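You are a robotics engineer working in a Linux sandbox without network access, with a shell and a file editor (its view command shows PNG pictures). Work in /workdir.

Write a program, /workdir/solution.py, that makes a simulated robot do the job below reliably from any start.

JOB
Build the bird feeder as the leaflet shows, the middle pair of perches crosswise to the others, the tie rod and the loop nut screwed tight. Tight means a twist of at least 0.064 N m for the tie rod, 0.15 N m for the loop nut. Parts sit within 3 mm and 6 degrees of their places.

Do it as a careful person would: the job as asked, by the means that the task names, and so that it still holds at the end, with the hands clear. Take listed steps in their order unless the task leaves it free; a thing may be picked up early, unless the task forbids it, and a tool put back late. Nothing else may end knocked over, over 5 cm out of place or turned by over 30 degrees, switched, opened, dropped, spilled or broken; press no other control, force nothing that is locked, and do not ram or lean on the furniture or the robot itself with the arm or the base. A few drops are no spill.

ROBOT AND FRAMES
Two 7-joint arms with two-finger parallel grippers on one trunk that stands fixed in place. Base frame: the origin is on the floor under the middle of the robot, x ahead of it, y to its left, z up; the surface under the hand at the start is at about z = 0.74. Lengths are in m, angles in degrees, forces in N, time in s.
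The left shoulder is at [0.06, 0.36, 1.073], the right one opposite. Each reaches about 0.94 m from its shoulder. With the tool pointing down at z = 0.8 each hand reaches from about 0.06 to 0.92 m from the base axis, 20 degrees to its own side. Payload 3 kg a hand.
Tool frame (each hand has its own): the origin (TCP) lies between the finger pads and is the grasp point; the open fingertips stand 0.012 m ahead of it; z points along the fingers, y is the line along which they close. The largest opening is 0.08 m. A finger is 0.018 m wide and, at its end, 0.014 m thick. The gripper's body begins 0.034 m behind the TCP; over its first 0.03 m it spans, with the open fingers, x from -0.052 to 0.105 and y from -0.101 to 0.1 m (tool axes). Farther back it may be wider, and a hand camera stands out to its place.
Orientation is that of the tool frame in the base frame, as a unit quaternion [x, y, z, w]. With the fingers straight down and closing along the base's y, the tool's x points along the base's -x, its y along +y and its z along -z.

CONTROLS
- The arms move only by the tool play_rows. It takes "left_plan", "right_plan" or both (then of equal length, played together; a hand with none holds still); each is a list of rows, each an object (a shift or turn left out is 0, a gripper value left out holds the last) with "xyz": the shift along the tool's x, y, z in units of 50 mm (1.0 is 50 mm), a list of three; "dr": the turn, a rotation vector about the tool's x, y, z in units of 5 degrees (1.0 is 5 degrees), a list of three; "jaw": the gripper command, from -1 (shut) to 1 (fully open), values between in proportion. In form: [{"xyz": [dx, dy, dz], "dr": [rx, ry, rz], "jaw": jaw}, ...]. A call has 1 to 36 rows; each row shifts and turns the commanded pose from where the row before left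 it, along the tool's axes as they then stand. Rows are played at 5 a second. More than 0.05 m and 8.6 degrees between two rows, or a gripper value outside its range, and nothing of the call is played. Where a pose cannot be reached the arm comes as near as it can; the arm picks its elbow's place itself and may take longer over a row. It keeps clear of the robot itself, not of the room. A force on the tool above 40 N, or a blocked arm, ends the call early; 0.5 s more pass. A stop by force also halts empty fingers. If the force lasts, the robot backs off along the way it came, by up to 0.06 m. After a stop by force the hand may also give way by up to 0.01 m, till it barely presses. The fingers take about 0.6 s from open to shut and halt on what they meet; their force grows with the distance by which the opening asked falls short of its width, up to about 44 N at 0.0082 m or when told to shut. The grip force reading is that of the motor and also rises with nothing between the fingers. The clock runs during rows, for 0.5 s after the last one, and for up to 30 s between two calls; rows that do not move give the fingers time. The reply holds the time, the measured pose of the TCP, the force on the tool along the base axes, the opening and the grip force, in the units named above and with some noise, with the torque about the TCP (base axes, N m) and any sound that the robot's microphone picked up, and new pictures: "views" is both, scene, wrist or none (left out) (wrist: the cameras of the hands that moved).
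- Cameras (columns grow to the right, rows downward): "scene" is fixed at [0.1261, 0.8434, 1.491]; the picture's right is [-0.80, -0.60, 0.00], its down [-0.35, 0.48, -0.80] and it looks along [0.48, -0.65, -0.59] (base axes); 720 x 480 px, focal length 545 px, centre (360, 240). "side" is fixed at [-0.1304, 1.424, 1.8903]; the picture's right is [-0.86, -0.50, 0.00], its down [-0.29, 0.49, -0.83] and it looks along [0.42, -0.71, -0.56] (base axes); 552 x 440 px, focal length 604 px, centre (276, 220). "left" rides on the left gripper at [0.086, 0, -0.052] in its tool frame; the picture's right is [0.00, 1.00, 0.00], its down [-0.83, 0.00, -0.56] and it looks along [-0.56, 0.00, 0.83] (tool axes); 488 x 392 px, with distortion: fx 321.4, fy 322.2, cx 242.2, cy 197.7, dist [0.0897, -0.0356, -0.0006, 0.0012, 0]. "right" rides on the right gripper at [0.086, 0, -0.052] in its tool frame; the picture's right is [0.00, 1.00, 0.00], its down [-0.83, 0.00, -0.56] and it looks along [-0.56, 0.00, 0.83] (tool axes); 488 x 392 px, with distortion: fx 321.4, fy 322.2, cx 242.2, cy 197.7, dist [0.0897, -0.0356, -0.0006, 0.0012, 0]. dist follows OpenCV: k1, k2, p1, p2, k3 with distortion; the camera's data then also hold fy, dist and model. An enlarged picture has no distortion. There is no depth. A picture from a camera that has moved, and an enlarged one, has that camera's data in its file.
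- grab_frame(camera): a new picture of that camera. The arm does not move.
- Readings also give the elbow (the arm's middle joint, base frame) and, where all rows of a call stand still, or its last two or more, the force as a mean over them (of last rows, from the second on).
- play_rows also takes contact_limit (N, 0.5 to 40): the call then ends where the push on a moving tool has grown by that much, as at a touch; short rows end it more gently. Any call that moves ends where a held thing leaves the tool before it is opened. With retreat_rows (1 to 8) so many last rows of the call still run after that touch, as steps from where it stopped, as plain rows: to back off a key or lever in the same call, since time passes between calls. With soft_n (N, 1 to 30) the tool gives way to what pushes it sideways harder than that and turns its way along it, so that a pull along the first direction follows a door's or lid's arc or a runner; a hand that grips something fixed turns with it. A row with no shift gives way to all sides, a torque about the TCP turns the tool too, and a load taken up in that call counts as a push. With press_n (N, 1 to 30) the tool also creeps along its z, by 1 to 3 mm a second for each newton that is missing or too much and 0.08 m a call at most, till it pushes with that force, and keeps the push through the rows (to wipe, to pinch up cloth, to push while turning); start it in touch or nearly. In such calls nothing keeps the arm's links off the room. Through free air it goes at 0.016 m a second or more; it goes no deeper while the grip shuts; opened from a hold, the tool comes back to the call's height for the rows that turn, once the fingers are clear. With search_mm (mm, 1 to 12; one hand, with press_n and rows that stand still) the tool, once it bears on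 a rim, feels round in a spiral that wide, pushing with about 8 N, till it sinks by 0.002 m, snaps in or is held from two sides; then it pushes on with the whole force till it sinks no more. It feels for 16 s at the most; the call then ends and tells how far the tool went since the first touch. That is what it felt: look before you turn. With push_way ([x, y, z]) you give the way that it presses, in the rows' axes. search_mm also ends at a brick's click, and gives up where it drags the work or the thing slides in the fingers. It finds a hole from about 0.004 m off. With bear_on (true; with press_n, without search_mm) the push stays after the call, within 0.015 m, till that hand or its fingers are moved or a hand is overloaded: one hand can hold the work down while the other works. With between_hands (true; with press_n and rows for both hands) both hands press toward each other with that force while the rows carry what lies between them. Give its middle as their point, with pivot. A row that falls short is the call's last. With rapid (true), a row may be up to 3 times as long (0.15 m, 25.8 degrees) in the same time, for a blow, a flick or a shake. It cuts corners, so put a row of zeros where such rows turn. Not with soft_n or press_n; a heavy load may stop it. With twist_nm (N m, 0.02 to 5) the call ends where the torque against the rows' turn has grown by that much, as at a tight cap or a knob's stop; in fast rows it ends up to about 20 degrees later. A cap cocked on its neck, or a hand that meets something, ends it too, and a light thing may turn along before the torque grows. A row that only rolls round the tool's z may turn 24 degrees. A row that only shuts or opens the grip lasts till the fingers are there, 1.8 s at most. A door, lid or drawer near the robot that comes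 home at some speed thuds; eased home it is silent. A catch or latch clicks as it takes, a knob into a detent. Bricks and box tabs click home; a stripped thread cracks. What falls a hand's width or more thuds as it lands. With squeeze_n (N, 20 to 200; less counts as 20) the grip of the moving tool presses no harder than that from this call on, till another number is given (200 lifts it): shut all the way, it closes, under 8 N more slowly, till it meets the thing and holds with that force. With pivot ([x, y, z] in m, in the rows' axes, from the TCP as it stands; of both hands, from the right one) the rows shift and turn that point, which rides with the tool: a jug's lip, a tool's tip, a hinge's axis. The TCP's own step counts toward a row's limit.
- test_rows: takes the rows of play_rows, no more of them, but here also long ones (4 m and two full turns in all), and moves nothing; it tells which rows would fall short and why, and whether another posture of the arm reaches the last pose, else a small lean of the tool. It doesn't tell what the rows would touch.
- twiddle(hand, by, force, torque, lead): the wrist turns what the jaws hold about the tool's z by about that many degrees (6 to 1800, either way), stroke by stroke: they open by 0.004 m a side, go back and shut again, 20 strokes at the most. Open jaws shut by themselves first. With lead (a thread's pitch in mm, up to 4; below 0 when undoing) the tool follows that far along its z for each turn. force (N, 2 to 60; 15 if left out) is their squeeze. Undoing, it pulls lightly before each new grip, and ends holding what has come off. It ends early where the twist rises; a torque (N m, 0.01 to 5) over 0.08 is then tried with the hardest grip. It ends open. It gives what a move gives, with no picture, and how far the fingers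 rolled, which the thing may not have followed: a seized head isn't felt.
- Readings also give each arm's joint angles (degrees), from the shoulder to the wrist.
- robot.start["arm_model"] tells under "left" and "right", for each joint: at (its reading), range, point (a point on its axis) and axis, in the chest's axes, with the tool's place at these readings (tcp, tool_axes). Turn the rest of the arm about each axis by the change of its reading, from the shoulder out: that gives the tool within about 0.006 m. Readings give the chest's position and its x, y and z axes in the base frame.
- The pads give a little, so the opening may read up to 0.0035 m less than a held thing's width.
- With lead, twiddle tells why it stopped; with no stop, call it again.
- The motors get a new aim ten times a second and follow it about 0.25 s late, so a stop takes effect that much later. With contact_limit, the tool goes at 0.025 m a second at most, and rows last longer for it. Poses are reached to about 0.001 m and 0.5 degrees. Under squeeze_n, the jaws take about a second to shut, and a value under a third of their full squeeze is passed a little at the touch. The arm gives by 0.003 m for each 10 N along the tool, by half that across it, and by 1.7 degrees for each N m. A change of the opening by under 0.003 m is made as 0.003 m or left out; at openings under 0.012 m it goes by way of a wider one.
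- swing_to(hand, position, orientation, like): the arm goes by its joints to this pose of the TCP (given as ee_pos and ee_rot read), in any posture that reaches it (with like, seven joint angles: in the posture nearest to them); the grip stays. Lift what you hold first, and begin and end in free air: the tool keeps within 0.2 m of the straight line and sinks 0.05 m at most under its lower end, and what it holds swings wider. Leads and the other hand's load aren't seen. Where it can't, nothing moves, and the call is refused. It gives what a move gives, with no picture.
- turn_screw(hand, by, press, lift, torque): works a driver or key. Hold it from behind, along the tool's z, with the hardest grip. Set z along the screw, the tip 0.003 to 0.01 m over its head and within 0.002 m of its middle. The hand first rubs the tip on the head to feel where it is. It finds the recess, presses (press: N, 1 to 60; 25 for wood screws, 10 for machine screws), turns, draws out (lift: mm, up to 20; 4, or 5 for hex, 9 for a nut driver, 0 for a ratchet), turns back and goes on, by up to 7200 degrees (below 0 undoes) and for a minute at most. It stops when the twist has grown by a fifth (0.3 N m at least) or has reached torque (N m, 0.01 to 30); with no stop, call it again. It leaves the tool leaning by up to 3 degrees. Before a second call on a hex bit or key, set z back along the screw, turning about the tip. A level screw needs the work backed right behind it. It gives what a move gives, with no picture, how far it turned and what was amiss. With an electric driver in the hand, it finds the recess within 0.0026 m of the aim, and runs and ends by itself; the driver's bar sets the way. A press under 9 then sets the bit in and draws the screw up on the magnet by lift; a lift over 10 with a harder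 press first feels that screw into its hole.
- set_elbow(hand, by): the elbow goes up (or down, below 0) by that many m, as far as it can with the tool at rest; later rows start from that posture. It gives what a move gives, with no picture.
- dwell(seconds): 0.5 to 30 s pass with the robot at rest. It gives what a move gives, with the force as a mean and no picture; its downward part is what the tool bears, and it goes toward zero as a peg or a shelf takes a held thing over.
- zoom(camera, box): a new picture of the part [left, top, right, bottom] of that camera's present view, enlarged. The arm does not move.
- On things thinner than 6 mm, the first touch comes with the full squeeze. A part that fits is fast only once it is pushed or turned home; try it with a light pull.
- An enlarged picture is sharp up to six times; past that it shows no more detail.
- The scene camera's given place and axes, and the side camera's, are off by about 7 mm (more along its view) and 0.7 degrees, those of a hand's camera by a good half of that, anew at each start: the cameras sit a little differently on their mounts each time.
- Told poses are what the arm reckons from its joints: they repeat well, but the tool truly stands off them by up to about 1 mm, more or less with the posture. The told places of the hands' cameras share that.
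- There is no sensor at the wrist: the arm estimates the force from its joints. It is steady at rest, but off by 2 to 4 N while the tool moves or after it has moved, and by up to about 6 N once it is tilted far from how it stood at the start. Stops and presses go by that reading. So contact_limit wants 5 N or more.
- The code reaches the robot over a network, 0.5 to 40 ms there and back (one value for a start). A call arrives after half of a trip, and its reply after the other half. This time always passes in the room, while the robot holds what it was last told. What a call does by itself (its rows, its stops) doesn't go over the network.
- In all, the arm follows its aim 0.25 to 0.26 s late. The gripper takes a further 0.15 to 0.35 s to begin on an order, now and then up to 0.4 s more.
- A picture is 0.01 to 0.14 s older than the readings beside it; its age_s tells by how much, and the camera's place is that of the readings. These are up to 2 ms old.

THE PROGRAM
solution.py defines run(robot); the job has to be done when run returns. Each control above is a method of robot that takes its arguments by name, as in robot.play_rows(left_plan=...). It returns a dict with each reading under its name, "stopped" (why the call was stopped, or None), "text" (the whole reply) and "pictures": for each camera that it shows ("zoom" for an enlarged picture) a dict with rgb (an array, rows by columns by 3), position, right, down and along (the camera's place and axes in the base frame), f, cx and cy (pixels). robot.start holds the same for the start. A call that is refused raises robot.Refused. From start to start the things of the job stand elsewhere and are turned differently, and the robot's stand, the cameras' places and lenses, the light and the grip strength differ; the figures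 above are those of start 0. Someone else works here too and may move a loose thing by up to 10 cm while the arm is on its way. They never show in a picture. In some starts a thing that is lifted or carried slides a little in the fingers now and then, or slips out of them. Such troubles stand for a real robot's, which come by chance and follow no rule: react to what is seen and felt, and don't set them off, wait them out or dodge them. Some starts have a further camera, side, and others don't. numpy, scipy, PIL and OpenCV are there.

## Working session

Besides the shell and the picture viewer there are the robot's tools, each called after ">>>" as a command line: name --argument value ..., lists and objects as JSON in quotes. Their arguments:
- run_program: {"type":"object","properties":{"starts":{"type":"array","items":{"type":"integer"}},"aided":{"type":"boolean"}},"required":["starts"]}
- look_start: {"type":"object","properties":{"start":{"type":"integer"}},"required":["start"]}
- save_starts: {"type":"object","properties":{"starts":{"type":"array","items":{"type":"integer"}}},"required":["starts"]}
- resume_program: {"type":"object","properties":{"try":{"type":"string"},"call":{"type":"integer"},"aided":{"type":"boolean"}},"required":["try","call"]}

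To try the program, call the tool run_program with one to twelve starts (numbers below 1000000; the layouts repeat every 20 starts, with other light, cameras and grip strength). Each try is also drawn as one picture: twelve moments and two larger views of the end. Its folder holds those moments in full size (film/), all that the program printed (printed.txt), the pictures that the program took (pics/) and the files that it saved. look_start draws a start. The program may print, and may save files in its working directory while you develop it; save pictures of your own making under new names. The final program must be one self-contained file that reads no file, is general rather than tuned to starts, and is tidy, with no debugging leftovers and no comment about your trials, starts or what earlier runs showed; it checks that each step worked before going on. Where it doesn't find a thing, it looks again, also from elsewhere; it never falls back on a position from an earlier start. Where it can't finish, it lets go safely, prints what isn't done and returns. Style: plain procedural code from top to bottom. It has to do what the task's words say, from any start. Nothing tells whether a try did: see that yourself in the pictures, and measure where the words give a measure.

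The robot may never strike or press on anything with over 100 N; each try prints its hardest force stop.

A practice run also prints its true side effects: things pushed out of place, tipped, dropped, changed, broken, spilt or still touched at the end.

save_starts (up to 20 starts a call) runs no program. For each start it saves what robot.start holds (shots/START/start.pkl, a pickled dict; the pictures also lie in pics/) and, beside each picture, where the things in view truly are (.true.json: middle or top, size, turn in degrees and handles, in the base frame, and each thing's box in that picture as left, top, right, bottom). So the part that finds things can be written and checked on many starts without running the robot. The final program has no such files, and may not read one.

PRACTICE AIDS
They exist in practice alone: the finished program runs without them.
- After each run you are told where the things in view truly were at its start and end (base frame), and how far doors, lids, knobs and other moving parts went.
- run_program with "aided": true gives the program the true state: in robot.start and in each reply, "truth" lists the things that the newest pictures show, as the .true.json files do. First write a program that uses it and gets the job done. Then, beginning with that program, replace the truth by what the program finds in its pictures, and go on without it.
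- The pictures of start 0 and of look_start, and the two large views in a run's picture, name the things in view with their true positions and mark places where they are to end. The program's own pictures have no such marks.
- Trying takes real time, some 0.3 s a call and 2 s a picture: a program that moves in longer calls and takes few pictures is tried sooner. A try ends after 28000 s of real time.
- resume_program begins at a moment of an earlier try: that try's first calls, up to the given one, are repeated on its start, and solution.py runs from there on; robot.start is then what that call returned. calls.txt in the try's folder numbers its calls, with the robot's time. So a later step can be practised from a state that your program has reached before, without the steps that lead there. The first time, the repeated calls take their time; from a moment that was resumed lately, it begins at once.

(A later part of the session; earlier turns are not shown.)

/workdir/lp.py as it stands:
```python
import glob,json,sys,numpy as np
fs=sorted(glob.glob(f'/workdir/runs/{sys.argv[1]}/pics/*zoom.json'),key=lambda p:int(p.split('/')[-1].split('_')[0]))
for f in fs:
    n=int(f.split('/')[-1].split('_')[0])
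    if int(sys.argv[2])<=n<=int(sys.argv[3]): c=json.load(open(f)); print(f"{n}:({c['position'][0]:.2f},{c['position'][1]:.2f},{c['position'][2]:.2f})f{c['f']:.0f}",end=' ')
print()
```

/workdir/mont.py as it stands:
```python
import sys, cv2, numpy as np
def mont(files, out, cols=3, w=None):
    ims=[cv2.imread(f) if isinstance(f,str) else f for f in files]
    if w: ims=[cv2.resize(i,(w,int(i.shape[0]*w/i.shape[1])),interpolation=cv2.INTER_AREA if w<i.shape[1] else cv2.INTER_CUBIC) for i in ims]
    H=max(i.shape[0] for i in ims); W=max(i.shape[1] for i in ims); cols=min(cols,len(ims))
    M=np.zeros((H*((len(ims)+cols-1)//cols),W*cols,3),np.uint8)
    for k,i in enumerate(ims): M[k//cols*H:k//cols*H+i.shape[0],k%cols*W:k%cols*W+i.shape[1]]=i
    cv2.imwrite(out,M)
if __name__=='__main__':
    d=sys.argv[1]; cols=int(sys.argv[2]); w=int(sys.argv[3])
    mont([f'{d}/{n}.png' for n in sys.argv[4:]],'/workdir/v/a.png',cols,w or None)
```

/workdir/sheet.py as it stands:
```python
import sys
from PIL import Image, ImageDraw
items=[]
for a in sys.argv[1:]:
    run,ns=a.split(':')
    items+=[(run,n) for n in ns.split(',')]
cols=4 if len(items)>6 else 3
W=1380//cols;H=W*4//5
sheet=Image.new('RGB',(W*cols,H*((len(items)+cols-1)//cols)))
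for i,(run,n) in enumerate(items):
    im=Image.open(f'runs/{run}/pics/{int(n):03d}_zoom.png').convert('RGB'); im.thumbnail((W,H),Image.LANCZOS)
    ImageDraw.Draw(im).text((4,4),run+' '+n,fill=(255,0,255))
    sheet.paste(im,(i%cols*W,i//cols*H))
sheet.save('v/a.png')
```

```bash
cd /workdir && cat src/60_look.py; cat dev.py
```

```text
# ---------------------------------------------------------------- looking with the hand cameras

SEEN = 0.33         # the share of a thing's edges that a picture has to show
CLEARLY = 0.48      # the same for a built part that another one is lined up by


def hand_screens(hand, place, count=None):
    """The triangles of the first of a hand's boxes, a little enlarged, with the tool at a pose."""
    boxes = [(frame, half + (2 * MM, 0, 3 * MM)) for frame, half in hand_boxes(gap(hand))[:count]]
    return apply(place, box_triangles(boxes))


def view_from(hand, place):
    """What a hand's camera takes in with the tool at a pose, without a picture."""
    focal, centre, size = STATE["lens", hand]
    screens = np.concatenate([hand_screens(hand, place, 6), hand_screens(other(hand), tool_pose(other(hand)))])
    return {"pose": place @ CAMERA @ STATE["mount", hand], "f": focal, "centre": centre, "size": size, "hand": hand,
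            "screens": screens}


def photograph(robot, hand, points=None):
    """A view without distortion from a hand's camera: of all that it sees, or enlarged round some points."""
    view = view_from(hand, tool_pose(hand))
    size = view["size"]
    middle, half = size / 2, size / 2
    if points is not None:
        pixels = project(view, points)[0]
        low, high = np.clip(pixels.min(0), 0, size), np.clip(pixels.max(0), 0, size)
        half = size / 2 * np.clip(np.max((high - low + 24) / size) * 1.15, 0.22, 1.0)
        middle = np.clip((low + high) / 2, half, size - half)
    picture = robot.zoom(camera=hand, box=np.r_[middle - half, middle + half].tolist())["pictures"]["zoom"]
    axes = Rotation.from_matrix(np.array([picture["right"], picture["down"], picture["along"]]).T).as_matrix()
    told = pose(picture["position"], axes)
    view.update(rgb=picture["rgb"], f=picture["f"], centre=np.array([picture["cx"], picture["cy"]]) - 0.5,
                size=np.array(picture["rgb"].shape[1::-1]), told=told, pose=told @ STATE["mount", hand])
    return view


def corners_of(things):
    return np.concatenate([apply(thing["pose"], SHAPES[thing["kind"]]["corners"]) for thing in things])


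def joined(things, frame):
    """The shapes of some things as one, in a frame."""
    parts = [(SHAPES[thing["kind"]], inverse(frame) @ thing["pose"]) for thing in things]
    return {"triangles": np.concatenate([apply(place, shape["triangles"]) for shape, place in parts]),
            "ends": np.concatenate([apply(place, shape["ends"]) for shape, place in parts]),
            "normals": np.concatenate([shape["normals"] @ place[:3, :3].T for shape, place in parts]),
            "crease": np.concatenate([shape["crease"] for shape, _ in parts])}


def measure(views, things, frame, spread, search):
    """The motion that takes some things, as one, to where the views show them, and the share of edges found.

    spread: how far (mm, degrees) they may be off along and about the frame's axes. search: in mm.
    """
    others = triangles_of(t for t in STATE["things"] if not any(t is thing for thing in things))
    place, share = fit_edges(views, joined(things, frame), frame, np.multiply(spread, [MM] * 3 + [1] * 3), search * MM,
                             frame[:3, :3], others)
    return place @ inverse(frame), share


def share_shown(views, things):
    """The share of some things' edges that the views show just where the things are thought to be."""
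    return measure(views, things, things[0]["pose"], [0.01] * 6, 0)[1]


def move_things(things, motion):
    for thing in things:
        place = motion @ thing["pose"]
        thing["pose"] = pose(place[:3, 3], Rotation.from_matrix(place[:3, :3]).as_matrix())


def free_hands(point):
    """The empty hands, the one nearer to a point first."""
    return [hand for hand in (HANDS if point[1] > 0 else HANDS[::-1]) if not held_by(hand)]


def facing(point, distance, tilt, yaw):
    """A pose of the tool in which its camera faces a point."""
    return shift(*point) @ tool(yaw, tilt) @ shift(*-(CAMERA @ (0, 0, distance, 1))[:3])


def look_at(robot, hands, point, distances, tilts, yaws=range(0, 360, 30), away_from=()):
    """Brings a camera to face a point with nothing high in between, unlike some earlier views; gives its hand.

    Where no arm reaches such a view, it looks from farther off and more aslant.
    """
    tools = [facing(point, distance, tilt, yaw) for distance in distances for tilt in tilts for yaw in yaws]
    holder = next(filter(held_by, HANDS), None)
    tree, choices = surroundings(extra=arm_cloud(holder, posture(holder), gap(holder)) if holder else None), []
    for hand in hands:
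        for cost, number, goal in workable(hand, [[place] for place in tools], hand_boxes(gap(hand)), tree, 0.02):
            eye = (tools[number] @ CAMERA)[:3, 3]
            sight = np.linspace(point + 0.07 * unit(eye - point), eye, 20)
            cost += 2 * (tree.query(sight)[0].min() < 0.02)
            cost += sum(4 * (unit(eye - point) @ unit(view["pose"][:3, 3] - point) > 0.88) for view in away_from)
            choices.append({"hand": hand, "posture": goal,
                            "cost": 0.5 * cost + 2 * detour(hand, goal) + 0.6 * hands.index(hand)})
    if not choices and max(tilts) < 20:
        return look_at(robot, hands, point, np.add(distances, 0.05), np.add(tilts, 15), yaws, away_from)
    return travel_to_first(robot, sorted(choices, key=cost_of))["hand"]


def watching_postures(thing, place):
    """Postures from which the free hand's camera sees a held part over its place from the side, the best first."""
    holder, hand = thing["hand"], other(thing["hand"])
    options = [(distance, tilt, side * angle, roll) for distance in (0.26, 0.36, 0.48) for tilt in (16, 27, 38)
               for side in (1, -1) for angle in range(45, 136, 15) for roll in (0, 60, -60, 180)]
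    tools = [facing(place[:3, 3], distance, tilt, heading(place) + 180 + angle) @ CAMERA @ turn("z", roll)
             @ inverse(CAMERA) for distance, tilt, angle, roll in options]
    arm = arm_cloud(holder, posture(holder), gap(holder))
    tree = surroundings(extra=np.concatenate([arm + offset - 0.015 * UP for offset in 0.04 * BALL[:8]]))
    over = shift(z=0.018) @ place
    screens = np.concatenate([triangles_of(t for t in STATE["things"] if t is not thing),
                              hand_screens(holder, over @ inverse(thing["hold"]))])
    probes, links, choices = apply(over, SHAPES[thing["kind"]]["cloud"]), cKDTree(arm), []
    for cost, number, goal in workable(hand, [[each] for each in tools], hand_boxes(gap(hand)), tree, 0.02, 200):
        view, (distance, _, angle, _) = view_from(hand, tools[number]), options[number]
        shown = 1 - hidden(view, probes, screens).mean()
        if shown > 0.4 and links.query(np.linspace(place[:3, 3], view["pose"][:3, 3])[25:])[0].min() > 0.025:
            choices.append((0.3 * cost + detour(hand, goal) + distance + abs(abs(angle) - 80) / 90 - 3 * shown, goal))
    return [goal for _, goal in sorted(choices, key=lambda choice: choice[0])]


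def post_watcher(robot, thing, place):
    """Brings the free hand's camera to watch a held part go into its place; gives that hand, or None."""
    hand = other(thing["hand"])
    for goal in watching_postures(thing, place)[:3]:
        try:
            swing_there(robot, hand, goal)
            return hand
        except NoRoute as hitch:
            print("Watching from elsewhere:", hitch)
    return None


def view_on(robot, hand, support, points):
    """A view of some points, set right by where it shows a built part, if it does."""
    view = photograph(robot, hand, points)
    motion, share = measure([view], [support], support["pose"], (3, 3, 3, 0.3, 0.3, 0.5), 8)
    if share > CLEARLY:
        view["pose"] = inverse(motion) @ view["pose"]
    return view


def sweep(robot, offset=(0.0, 0.0)):
    """Wide views of the whole table."""
    views = []
    for hand in free_hands((0, 1)):
        side = 1 if hand == "left" else -1
        set_opening(robot, hand, 0.079)
        for x, y in ((0.68, 0.14), (0.68, 0.42), (0.38, 0.46), (0.38, 0.14)):
            try:
                look_at(robot, [hand], np.array([x + offset[0], side * (y + offset[1]), TABLE]), (0.5,), (-28, -14),
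                        range(0, 360, 45))
                views.append(photograph(robot, hand))
            except Hitch as hitch:
                print("A view is left out:", hitch)
    return views


def calibrate(hand, views, dish):
    """Finds how the camera sits on its mount, and where the dish is, from views of the dish; tells if they agree."""
    prior = np.diag(1 / np.r_[0.003, 0.003, 0.007, np.radians([0.3, 0.3, 0.3]),
                              0.02, 0.02, 0.0005, np.radians([0.05, 0.05, 5])])
    amounts, guess = np.zeros(12), dish["pose"]
    for size in (0.008, 0.002):
        rows, values = [prior], [-prior @ amounts]
        for view in views:
            spread = (size, size, 1.3 * size, 1, 1, 3)
            place, share = fit_edges([view], SHAPES["dish"], dish["pose"], spread, 1.7 * size)
            if share < 0.5:
                continue
            matrix = edge_equations(view, place, *edge_samples(view, SHAPES["dish"], place), 1.8)[0]
            spread = np.linalg.inv(matrix.T @ matrix + np.eye(6)) + np.diag(np.r_[[0.0004] * 3, [0.002] * 3] ** 2)
            weights = np.linalg.cholesky(np.linalg.inv(spread)).T
            axes, lever = view["pose"][:3, :3], np.cross(np.eye(3), place[:3, 3] - view["pose"][:3, 3])
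            rows.append(weights @ np.block([[-axes, lever @ axes, np.eye(3), np.zeros((3, 3))],
                                            [np.zeros((3, 3)), -axes, np.zeros((3, 3)), np.eye(3)]]))
            values.append(weights @ np.r_[place[:3, 3] - dish["pose"][:3, 3],
                                          rotation_vector(place[:3, :3] @ dish["pose"][:3, :3].T)])
        matrix, offsets = np.vstack(rows), np.concatenate(values)
        change = np.linalg.lstsq(matrix, offsets, rcond=None)[0]
        amounts = amounts + change
        STATE["mount", hand] = twist(amounts[:6])
        dish["pose"] = pose(guess[:3, 3] + amounts[6:9], twist(amounts[6:])[:3, :3] @ guess[:3, :3])
        for view in views:
            view["pose"] = view["told"] @ STATE["mount", hand]
    return len(rows) > 3 and np.abs(matrix @ change - offsets).max() < 6


def level(place):
    """The pose of a thing that stands upright on the table."""
    return shift(*place[:2, 3], TABLE) @ turn("z", heading(place))


def calibrate_on_dish(robot, hand):
    for _ in range(3):
        dish = find(robot, "dish")[0]
        STATE["mount", hand], dish["pose"], views = np.eye(4), level(dish["pose"]), []
        for yaw, tilt, distance in ((0, -30, 0.33), (90, -5, 0.19), (180, -34, 0.2), (270, -5, 0.19), (0, 10, 0.17)):
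            try:
                look_at(robot, [hand], dish["pose"][:3, 3] + 0.02 * UP, (distance, distance + 0.06), (tilt, tilt - 15),
                        (yaw - 30, yaw, yaw + 30))
                views.append(photograph(robot, hand, corners_of([dish])))
            except Hitch as hitch:
                print("A view is left out:", hitch)
        if calibrate(hand, views, dish):
            dish["pose"] = level(dish["pose"])
            return
        STATE["mount", hand] = np.eye(4)
        forget(dish)
    raise Hitch(f"the {hand} camera's views of the dish don't agree")


def search(robot, offset=(0.0, 0.0)):
    """Looks over the whole table for the loose parts, and whether the tie rod is in its stand."""
    views = sweep(robot, offset)
    for rod in [rod for rod in things_of("rod") if rod.get("standing")]:
        if measure(views, [rod], rod["pose"], (1, 1, 1, 2, 2, 0.01), 12)[1] < 0.38:
            forget(rod)
    for view in views:
        update_things(view)


def find(robot, kind):
    """The loose things of a kind; if none is known, the table is searched, from other places each time."""
    for offset in ((0.0, 0.0), (-0.08, 0.1), (0.08, -0.1), None):
        things = [thing for thing in things_of(kind) if not thing.get("built")]
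        if things:
            return things
        if offset:
            search(robot, offset)
    raise Hitch(f"no {kind} is to be seen")


def tell_ends_apart(robot, hand, rod):
    """Finds where the lying tie rod's ends are, and which is which by the lengths of their threads."""
    middle, spread = shift(*SHAPES["rod"]["middle"]), (0.005, 0.005, 0.001, 1, 1, 0.01)
    for reach in (0.06, 0.012):
        views = [photograph(robot, hand, apply(rod["pose"], [(0, 0, z - reach - 0.015), (0, 0, z + reach + 0.015)]))
                 for z in (0.005, 0.28)]
        guesses = [rod["pose"] @ middle @ turn("x", angle) @ inverse(middle) @ shift(z=slide)
                   for angle in (0, 180) for slide in np.arange(-reach, reach + MM, 4 * MM)]
        rod["pose"] = max(guesses, key=lambda guess: fit_edges(views, SHAPES["rod ends"], guess, spread, 0.004,
                                                               guess[:3, :3])[1])
    rod["rivals"] = []


def find_bore(robot, tube):
    """Finds which way a lying tube runs: its outline is a cube's, but it is clear only along its bore."""
    middle, bore = middle_of("tube", tube["pose"]), tube["pose"][:3, 2]
    yaws = np.degrees(np.arctan2(bore[1], bore[0])) + np.arange(0, 360, 90)
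    view = photograph(robot, look_at(robot, free_hands(middle), middle, (0.22, 0.3), (26, 32), yaws))
    clouded = read_mask(view, colour_masks(view)["pale"], middle + 0.002 * BALL)[0].mean() > 0.5
    if clouded == (abs(unit(middle - view["pose"][:3, 3]) @ bore) > 0.5):
        tube["pose"] = shift(*middle) @ turn("z", 90) @ shift(*-middle) @ tube["pose"]
    tube["rivals"] = []


def look_closely(robot, thing):
    """Looks anew, from near by, at what lies where a loose thing was seen."""
    middle = middle_of(thing["kind"], thing["pose"])
    distance = 0.19 + 1.2 * SHAPES[thing["kind"]]["radius"]
    for near in loose_things():
        if np.linalg.norm(middle_of(near["kind"], near["pose"]) - middle) < 0.025:
            forget(near)
    hand = look_at(robot, free_hands(middle), middle, (distance, distance + 0.05), (-20, -5),
                   away_from=STATE["misleading"][-2:])
    set_opening(robot, hand, 0.079)
    view = photograph(robot, hand)
    update_things(view)
    nearby = [near for near in loose_things() if np.linalg.norm(middle_of(near["kind"], near["pose"]) - middle) < 0.06]
    for near in nearby:
        near["views"] = [view]
        if near["kind"] == "rod":
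            tell_ends_apart(robot, hand, near)
        if near["kind"] == "tube" and abs(near["pose"][2, 2]) < 0.5:
            find_bore(robot, near)
    if not any(near["kind"] == thing["kind"] for near in nearby):
        update_things(photograph(robot, look_at(robot, [hand], middle, (0.42, 0.48), (-25, -10), away_from=[view])))


def survey(robot):
    """Finds the leaflet, the rack and the parts, from high over them all, and calibrates the cameras."""
    views = []
    for offset in ((0.0, 0.0), (0.07, -0.08), (-0.07, 0.08)):
        views += sweep(robot, offset)
        if not things_of("leaflet"):
            find_leaflet(views)
        if not things_of("rack"):
            find_rack(views)
        if things_of("leaflet") and things_of("rack"):
            break
    for view in views:
        update_things(view)
    STATE["floor"] = TABLE + 0.055
    for hand in HANDS[::-1]:
        calibrate_on_dish(robot, hand)
    max(things_of("dish"), key=lambda dish: dish["score"])["built"] = True
    for view in views:
        view["pose"] = view["told"] @ STATE["mount", view["hand"]]
    for rack in things_of("rack"):
        rack["pose"] = level(fit_edges(views, SHAPES["rack"], rack["pose"], (0.01, 0.01, 0.001, 0.2, 0.2, 3), 0.012)[0])
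        things_of("rod")[0]["pose"] = rack["pose"] @ shift(z=0.004)
    for thing in loose_things():
        forget(thing)
    for view in views:
        update_things(view)
    STATE["floor"] = TABLE + 0.0015
    likeliest = [thing for kind, number in NUMBERS.items()
                 for thing in sorted(things_of(kind), key=lambda thing: -thing["score"])[:number]]
    STATE["area"] = Delaunay([thing["pose"][:2, 3] for thing in likeliest
                              if thing["score"] > 0.5 or thing.get("built")])


def begin(robot):
    STATE.clear()
    STATE.update(now=robot.start, things=[], shunned=[], misleading=[], troubles=[], refused=[], astray=False,
                 clearings=0, floor=TABLE + ROD_TOP + 0.02, wall=1.0)
    set_up_arms(robot.start)
    for hand, side in (("left", 1), ("right", -1)):
        picture = robot.start["pictures"][hand]
        centre, size = np.array([picture["cx"], picture["cy"]]), np.array(picture["rgb"].shape[1::-1])
        STATE["lens", hand] = picture["f"], centre, size
        STATE["mount", hand], STATE["trail", hand] = np.eye(4), []
        STATE["home", hand] = reach_paths(hand, [[shift(0.33, 0.58 * side, 1.17) @ tool(0)]], surroundings())[0][0]


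import pickle, glob, sys, os, time, json
for f in sorted(glob.glob('/workdir/src/*.py')): exec(compile(open(f).read(),f,'exec'))
from mont import mont
np.set_printoptions(precision=4,suppress=True,linewidth=160)
def loadraw(p): return pickle.load(open(p+'.pkl','rb'))
def rawview(p):
    c=loadraw(p); A=np.array([c['right'],c['down'],c['along']]).T; U,_,V=np.linalg.svd(A)
    return dict(rgb=c['rgb'],f=c['f'],centre=np.array([c['cx'],c['cy']])-0.5,pose=pose(c['position'],U@V),raw=c)
def draw(view,items,scale=2,screens=NOTHING):
    im=cv2.resize(view['rgb'][:,:,::-1].copy(),None,fx=scale,fy=scale,interpolation=cv2.INTER_CUBIC)
    for shape,place in items:
        pts,_=edge_samples(view,shape,place,screens,count=400)
        for u in project(view,apply(place,pts))[0]: cv2.circle(im,tuple(np.round(((u+0.5)*scale-0.5)*16).astype(int).tolist()),14,(255,0,255),-1,cv2.LINE_AA,4)
    return im
def sview(p):
    c=loadraw(p); v=rawview(p); r=c['read']
    if 'dist' in c:
        K=np.array([[c['f'],0,c['cx']-.5],[0,c['fy'],c['cy']-.5],[0,0,1]]); K2=K.copy(); K2[0,0]=K2[1,1]=v['f']=c['f']*1.05
        v['rgb']=cv2.undistort(c['rgb'],K,np.array(c['dist'],float),None,K2)
    T={h:pose(r[h+'_ee_pos'],Rotation.from_quat(r[h+'_ee_rot']).as_matrix()) for h in HANDS}
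    h=min(HANDS,key=lambda h:np.linalg.norm((T[h]@CAMERA)[:3,3]-v['pose'][:3,3])); v['hand']=h; v['wide']=v['f']<450; v['tool']=T[h]
    v['screens']=apply(T[h],box_triangles(hand_boxes(r[h+'_finger_gap'])[:4])); return v
def truth(n):
    T={}
    for f in glob.glob(f'shots/{n}/pics/*.true.json'):
        for t in json.load(open(f))['things']: T[t['name'],tuple(t['centre'])]=t
    return list(T.values())
NAMES={'feeder dish':'dish','tie rod':'rod','perch':'perch','seed tube':'tube','port block':'block','seed cone':'cone','feeder roof':'roof','loop nut':'nut'}
def true_thing(t):
    k=NAMES[t['name']]; R=turn('z',t['yaw'])@(turn('x',180) if t['tilt']>150 else turn('y',t['tilt']) if k=='perch' else np.eye(4))
    return dict(kind=k,pose=shift(*t['centre'])@R@shift(*-SHAPES[k]['middle']),score=1.0)
def true_world(n):
    STATE.clear(); STATE.update(shunned=[],troubles=[],refused=[],misleading=[]); STATE['floor']=TABLE+.0015; st=pickle.load(open(f'shots/{n}/start.pkl','rb')); set_up_arms(st)
    STATE['things']=[true_thing(t) for t in truth(n)]; rod=things_of('rod')[0]; rod['standing']=True
    yaw=[heading(p['pose']) for p in things_of('perch') if lean_of(p['pose'])<3]; yaw=np.degrees(np.angle(np.sum(np.exp(1j*np.radians(yaw)))))-90
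    STATE['things'].append(dict(kind='rack',fixed=True,pose=shift(*rod['pose'][:2,3],TABLE)@turn('z',yaw)))
    x=max(max(t['pose'][0,3] for t in STATE['things'] if t['pose'][1,3]>0.05)+0.06,rod['pose'][0,3]+0.08)
    STATE['things'].append(dict(kind='leaflet',fixed=True,pose=shift(x,0.3,TABLE))); STATE['wall']=x+0.25
    return st
def load(run,n):
    d=pickle.load(open(f'runs/{run}/v{n:03d}.pkl','rb')); v=d['view']; v['rgb']=cv2.imdecode(v['rgb'],1)
    STATE.clear(); STATE.update({"misleading":[],"shunned":[],"troubles":[],"refused":[],**d["state"]}); v['truth']=d['truth']; v['size']=np.array(v['rgb'].shape[1::-1]); return v
def cp(run,name):
    s,_,_=pickle.load(open(f'runs/{run}/cp_{name}.pkl','rb')); STATE.clear(); STATE.update({"misleading":[],"shunned":[],("trail","left"):[],("trail","right"):[],**s})
def pic(run,n):
    c=json.load(open(f'runs/{run}/pics/{n:03d}_zoom.json')); A=np.array([c['right'],c['down'],c['along']]).T; U,_,V=np.linalg.svd(A)
    rgb=cv2.imread(f'runs/{run}/pics/{n:03d}_zoom.png')[:,:,::-1].copy()
    return dict(rgb=rgb,f=c['f'],centre=np.array([c['cx'],c['cy']])-0.5,pose=pose(c['position'],U@V),size=np.array(rgb.shape[1::-1]),screens=NOTHING)
```

```bash
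cd /workdir && python3 lp.py 048_start611 300 860; ls runs/048_start611; ls runs/048_start611/film
```

```text
300:(0.20,0.13,0.84)f604 310:(0.50,0.05,1.08)f473 311:(0.50,0.05,1.08)f1464 315:(0.50,0.05,0.79)f331 326:(0.52,0.04,0.85)f393 330:(0.49,0.10,0.99)f331 336:(0.70,-0.02,0.84)f696 344:(0.69,-0.01,0.84)f783 349:(0.52,0.04,0.82)f662 350:(0.61,0.39,0.88)f907 352:(0.52,0.04,0.82)f644 353:(0.61,0.39,0.88)f908 365:(0.61,0.39,0.88)f912 366:(0.53,0.04,0.88)f498 370:(0.61,-0.16,1.00)f331 375:(0.32,0.16,1.15)f420 386:(0.47,0.07,1.14)f394 391:(0.39,-0.10,0.87)f768 397:(0.40,-0.10,0.87)f783 404:(0.52,0.04,0.82)f655 405:(0.61,0.39,0.88)f907 407:(0.51,0.04,0.82)f637 408:(0.61,0.39,0.88)f904 419:(0.61,0.39,0.88)f911 420:(0.52,0.04,0.88)f494 426:(0.24,0.46,1.00)f331 431:(0.34,0.49,0.84)f658 436:(0.33,0.48,0.84)f619 440:(0.49,0.05,1.09)f406 441:(0.49,0.05,1.09)f1464 445:(0.49,0.06,0.83)f331 456:(0.51,0.04,0.89)f486 459:(0.59,0.59,1.02)f331 462:(0.45,0.59,0.84)f610 467:(0.46,0.58,0.84)f545 472:(0.46,0.23,1.08)f462 473:(0.46,0.23,1.08)f1464 477:(0.46,0.23,0.87)f353 488:(0.47,0.24,0.93)f509 491:(0.42,-0.25,1.00)f331 495:(0.39,-0.13,0.87)f764 501:(0.40,-0.13,0.87)f783 516:(0.31,-0.01,0.90)f665 517:(0.70,-0.01,0.96)f922 519:(0.32,-0.00,0.90)f640 520:(0.70,-0.01,0.96)f920 531:(0.70,-0.01,0.96)f928 532:(0.31,-0.01,0.96)f501 536:(0.49,-0.23,0.98)f331 542:(0.32,0.17,1.15)f421 552:(0.44,0.19,1.14)f396 557:(0.39,-0.17,0.87)f762 564:(0.40,-0.17,0.87)f783 572:(0.52,0.04,0.90)f666 573:(0.61,0.39,0.96)f910 575:(0.52,0.04,0.90)f648 576:(0.61,0.39,0.96)f907 587:(0.61,0.39,0.96)f909 588:(0.52,0.04,0.96)f498 592:(0.59,0.42,1.02)f331 595:(0.54,0.44,0.84)f658 601:(0.54,0.42,0.84)f619 606:(0.46,0.22,1.09)f403 607:(0.46,0.22,1.09)f1465 610:(0.46,0.22,0.91)f334 612:(0.46,0.22,0.91)f341 623:(0.47,0.24,0.97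)f489 626:(0.52,0.36,1.02)f331 629:(0.54,0.27,0.84)f610 637:(0.52,0.27,0.84)f545 641:(0.50,0.05,1.08)f461 642:(0.50,0.05,1.08)f1466 646:(0.50,0.05,0.95)f352 657:(0.51,0.04,1.01)f507 660:(0.63,0.28,0.99)f331 666:(0.43,0.28,0.84)f667 674:(0.44,0.26,0.84)f840 687:(0.52,0.04,0.98)f645 688:(0.49,-0.24,1.03)f934 690:(0.51,0.04,0.98)f626 691:(0.49,-0.24,1.03)f955 702:(0.52,0.03,1.04)f487 703:(0.49,-0.24,1.03)f1064 707:(0.45,-0.26,1.03)f331 711:(0.56,-0.20,0.91)f793 717:(0.56,-0.20,0.91)f539 728:(0.47,0.31,0.97)f331 733:(0.32,0.17,1.15)f419 743:(0.47,0.16,1.14)f397 747:(0.59,0.20,0.84)f668 753:(0.58,0.22,0.84)f840 759:(0.53,0.18,0.98)f653 760:(0.59,-0.05,1.00)f720 762:(0.52,0.18,0.98)f623 763:(0.59,-0.05,1.00)f735 766:(0.52,0.18,0.99)f600 767:(0.59,-0.05,1.00)f738 778:(0.53,0.19,1.05)f482 779:(0.59,-0.05,1.00)f744 783:(0.46,0.54,1.02)f331 786:(0.50,0.51,0.84)f655 791:(0.48,0.50,0.84)f619 795:(0.50,0.17,1.09)f405 796:(0.50,0.17,1.09)f1464 799:(0.50,0.17,0.99)f331 801:(0.50,0.17,0.99)f331 812:(0.52,0.18,1.05)f487 816:(0.25,-0.14,1.08)f331 821:(0.36,-0.02,0.92)f549 831:(0.39,0.33,1.29)f331 833:(0.54,0.20,1.22)f331 836:(0.25,-0.14,1.08)f331 838:(0.47,-0.18,1.14)f331 840:(0.47,-0.12,1.05)f331 843:(0.40,-0.07,0.92)f574 849:(0.40,-0.08,0.91)f348 858:(0.36,0.12,1.16)f335 859:(0.36,0.12,1.16)f1484 860:(0.36,0.12,1.16)f927 
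calls.txt
film
film.png
pics
printed.txt
solution.py
00_0s.png
01_65s.png
02_131s.png
03_190s.png
04_282s.png
05_400s.png
06_508s.png
07_700s.png
08_970s.png
09_1195s.png
10_1396s.png
11_1576s.png
```

```bash
cd /workdir && python3 sheet.py 048_start611:542,552,592,595,601,606,607,610,612,623,626,629 && echo ok
```

```text
ok
```

View /workdir/v/a.png

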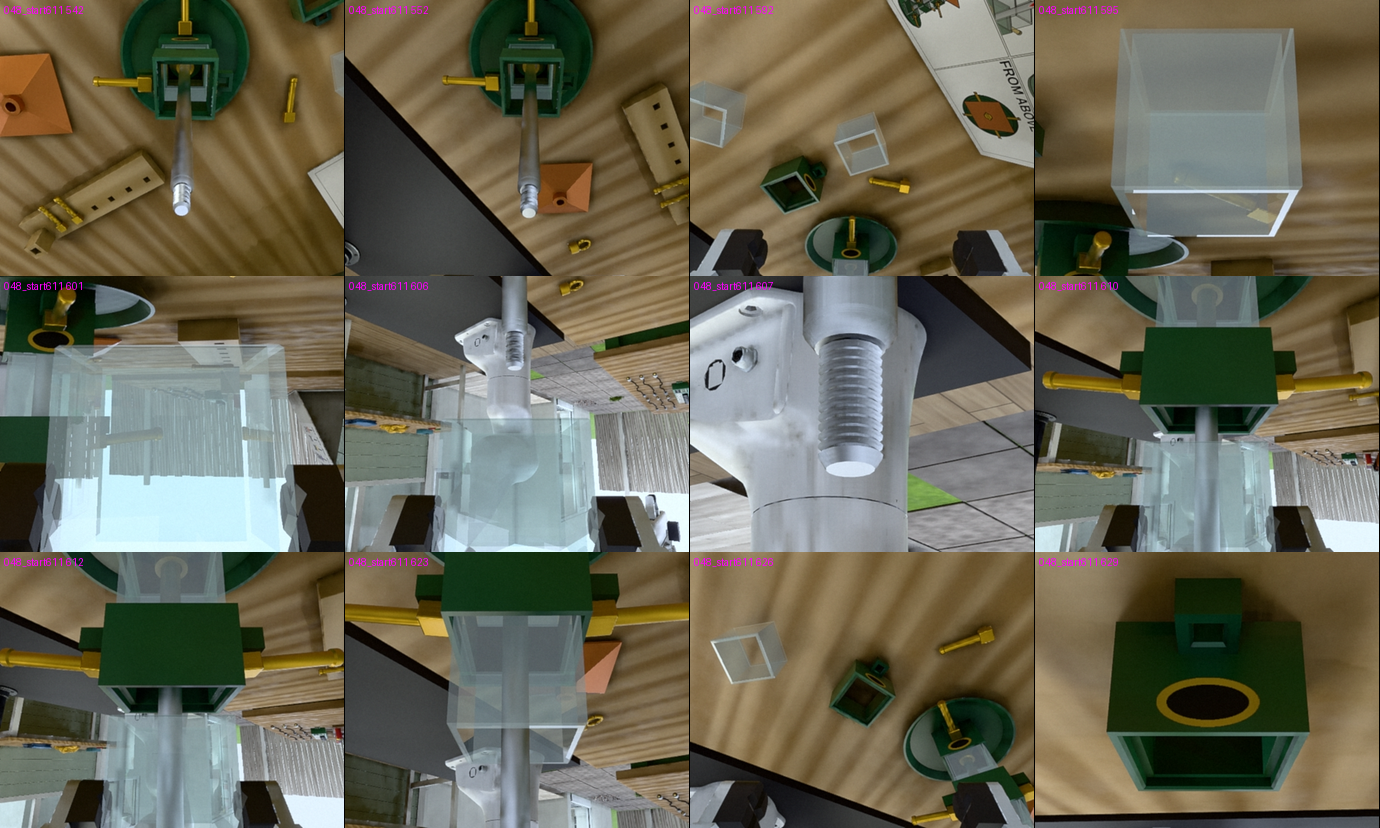

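```bash
cd /workdir && python3 sheet.py 048_start611:445,456,467,477,488,637,641,646,657,687,688,702 && grep -n "SYMMETRIES" -A6 src/30_parts.py | head -40; grep -n "FITTING" -B1 -A22 src/70_handle.py | head -120
```

```text
50:SYMMETRIES = {"dish": quarters(4), "rod": quarters(12), "cone": quarters(24), "block": quarters(2),
51-              "perch": quarters(1), "roof": quarters(4), "nut": quarters(2),
52-              "tube": quarters(4) + [shift(z=0.05) @ turn("x", 180) @ q for q in quarters(4)]}
53-
54-
55-def rests(kind, *turns):
56-    return [shift(z=TABLE - apply(way, SHAPES[kind]["corners"])[:, 2].min()) @ way for way in turns]
51-    """For each hand and grip the easiest way to pick a part up, if need be with barely open fingers."""
52:    usual = FITTING[thing["kind"]] + CARRYING[thing["kind"]]
53-    narrow = [{**grip, "opening": grip["width"] + 7 * MM} for grip in usual + PICKING.get(thing["kind"], [])]
54-    ways = []
55-    for grips in (usual, narrow):
56-        ways = ways or [way for hand in HANDS for way in ways_to_take(thing, hand, grips, 0.0005)]
57-    return sorted(best_of_each_grip(sorted(ways, key=cost_of)), key=cost_of)
58-
59-
60-def present_grip(thing):
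61-    return {**thing["grip"], "pose": inverse(thing["hold"])}
62-
63-
64-def sharpen(robot, hand, thing):
65-    """Measures a loose part from where the hand is about to take it; it may turn out to lie another way."""
66-    view = photograph(robot, hand, corners_of([thing]))
67-    views, seen, fits = thing.get("views", []) + [view], thing["pose"], []
68-    tries = [(seen, (4, 4, 1.2, 1, 1, 4), 0.0), (seen, (6, 6, 6, 7, 7, 7), 0.06)]
69-    tries += [(rival, (5, 5, 3, 3, 3, 7), 0.08) for rival in thing.pop("rivals", [])]
70-    for guess, spread, doubt in [(seen, (2, 2, 0.3, 1, 1, 0.01), 0.0)] if thing.get("standing") else tries:
71-        thing["pose"] = guess
72-        frame = guess if thing.get("standing") else shift(*middle_of(thing["kind"], guess))
73-        motion, share = measure(views, [thing], frame, spread, 10)
74-        fits.append((share - doubt, motion @ guess))
--
248-    thing = held_by(hand)
249:    if thing["grip"] is FITTING["rod"][0]:
250-        hand_over(robot, hand, righting_grips("rod"))
251-        hand = other(hand)
252-    look_at_hold(robot, thing)
253-    ways = ways_to_put(thing, (tool_pose(hand)[:3, 3] + MIDDLE) / 2, places)
254-    if not ways:
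255-        raise Hitch(f"there is no way to put the {thing['kind']} down")
256-    way = travel_to_first(robot, ways)
257-    path = approach(way["place"], way["grip"])
258-    STATE["way out", hand] = [path[1], path[0]]
259-    glide(robot, hand, path[2], 0.01)
260-    feel_to(robot, hand, shift(z=0.001) @ path[-1], 0.003)
261-    release(robot, hand)
262-    thing["score"] = 0.5
263-    way_out(robot, hand)
264-
265-
266-def plan_relay(thing, takes, fitters, spots=6):
267-    """A way to take a part, and places to lay it on from which a hand can take it to build it in."""
268-    kind, tree = thing["kind"], surroundings(thing, extra=cloud_of(site()))
269-    places = free_places(thing, MIDDLE, RESTS[kind][0], spots)
270-    goals = sorted((way for hand, grips in fitters.items() for way in find_ways(hand, kind, places, grips, tree)),
271-                   key=cost_of)[:2 * spots]
--
366-    """The grips in which a part can be laid down the right way up."""
367:    grips = [grip for grip in FITTING[kind] + CARRYING[kind] if (RESTS[kind][0] @ grip["pose"])[2, 2] < -0.45]
368-    return [grip for grip in grips if hand_room((RESTS[kind][0] @ grip["pose"])[None], hand_boxes(grip["opening"]),
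369-                                                cKDTree(cloud_of([])))[0] > 0.002]
370-
371-
372-def rearrange(robot, thing, takes, fitters):
373-    """Takes a part that can't be taken as it is to be fitted; hands it to a hand that fits it, or lays it better."""
374-    kind = thing["kind"]
375-    first, places = plan_relay(thing, takes, fitters) or (None, ())
376-    takers = None
377-    for grips in (fitters, dict.fromkeys(HANDS, righting_grips(kind))):
378-        if first is None and (first := plan_handover(thing, takes, grips)):
379-            takers = grips
380-    if first is None:
381-        anywhere = RANDOM.permutation(free_places(thing, MIDDLE, RESTS[kind][0]))[:6]
382-        first, places = plan_relay(thing, takes, fitters, 18) or (takes[0], anywhere)
383-    if take(robot, thing, first):
384-        if takers:
385-            hand_over(robot, first["hand"], takers[other(first["hand"])])
386-        if takers is not fitters:
387-            put_down(robot, thing["hand"], places)
388-
389-
```

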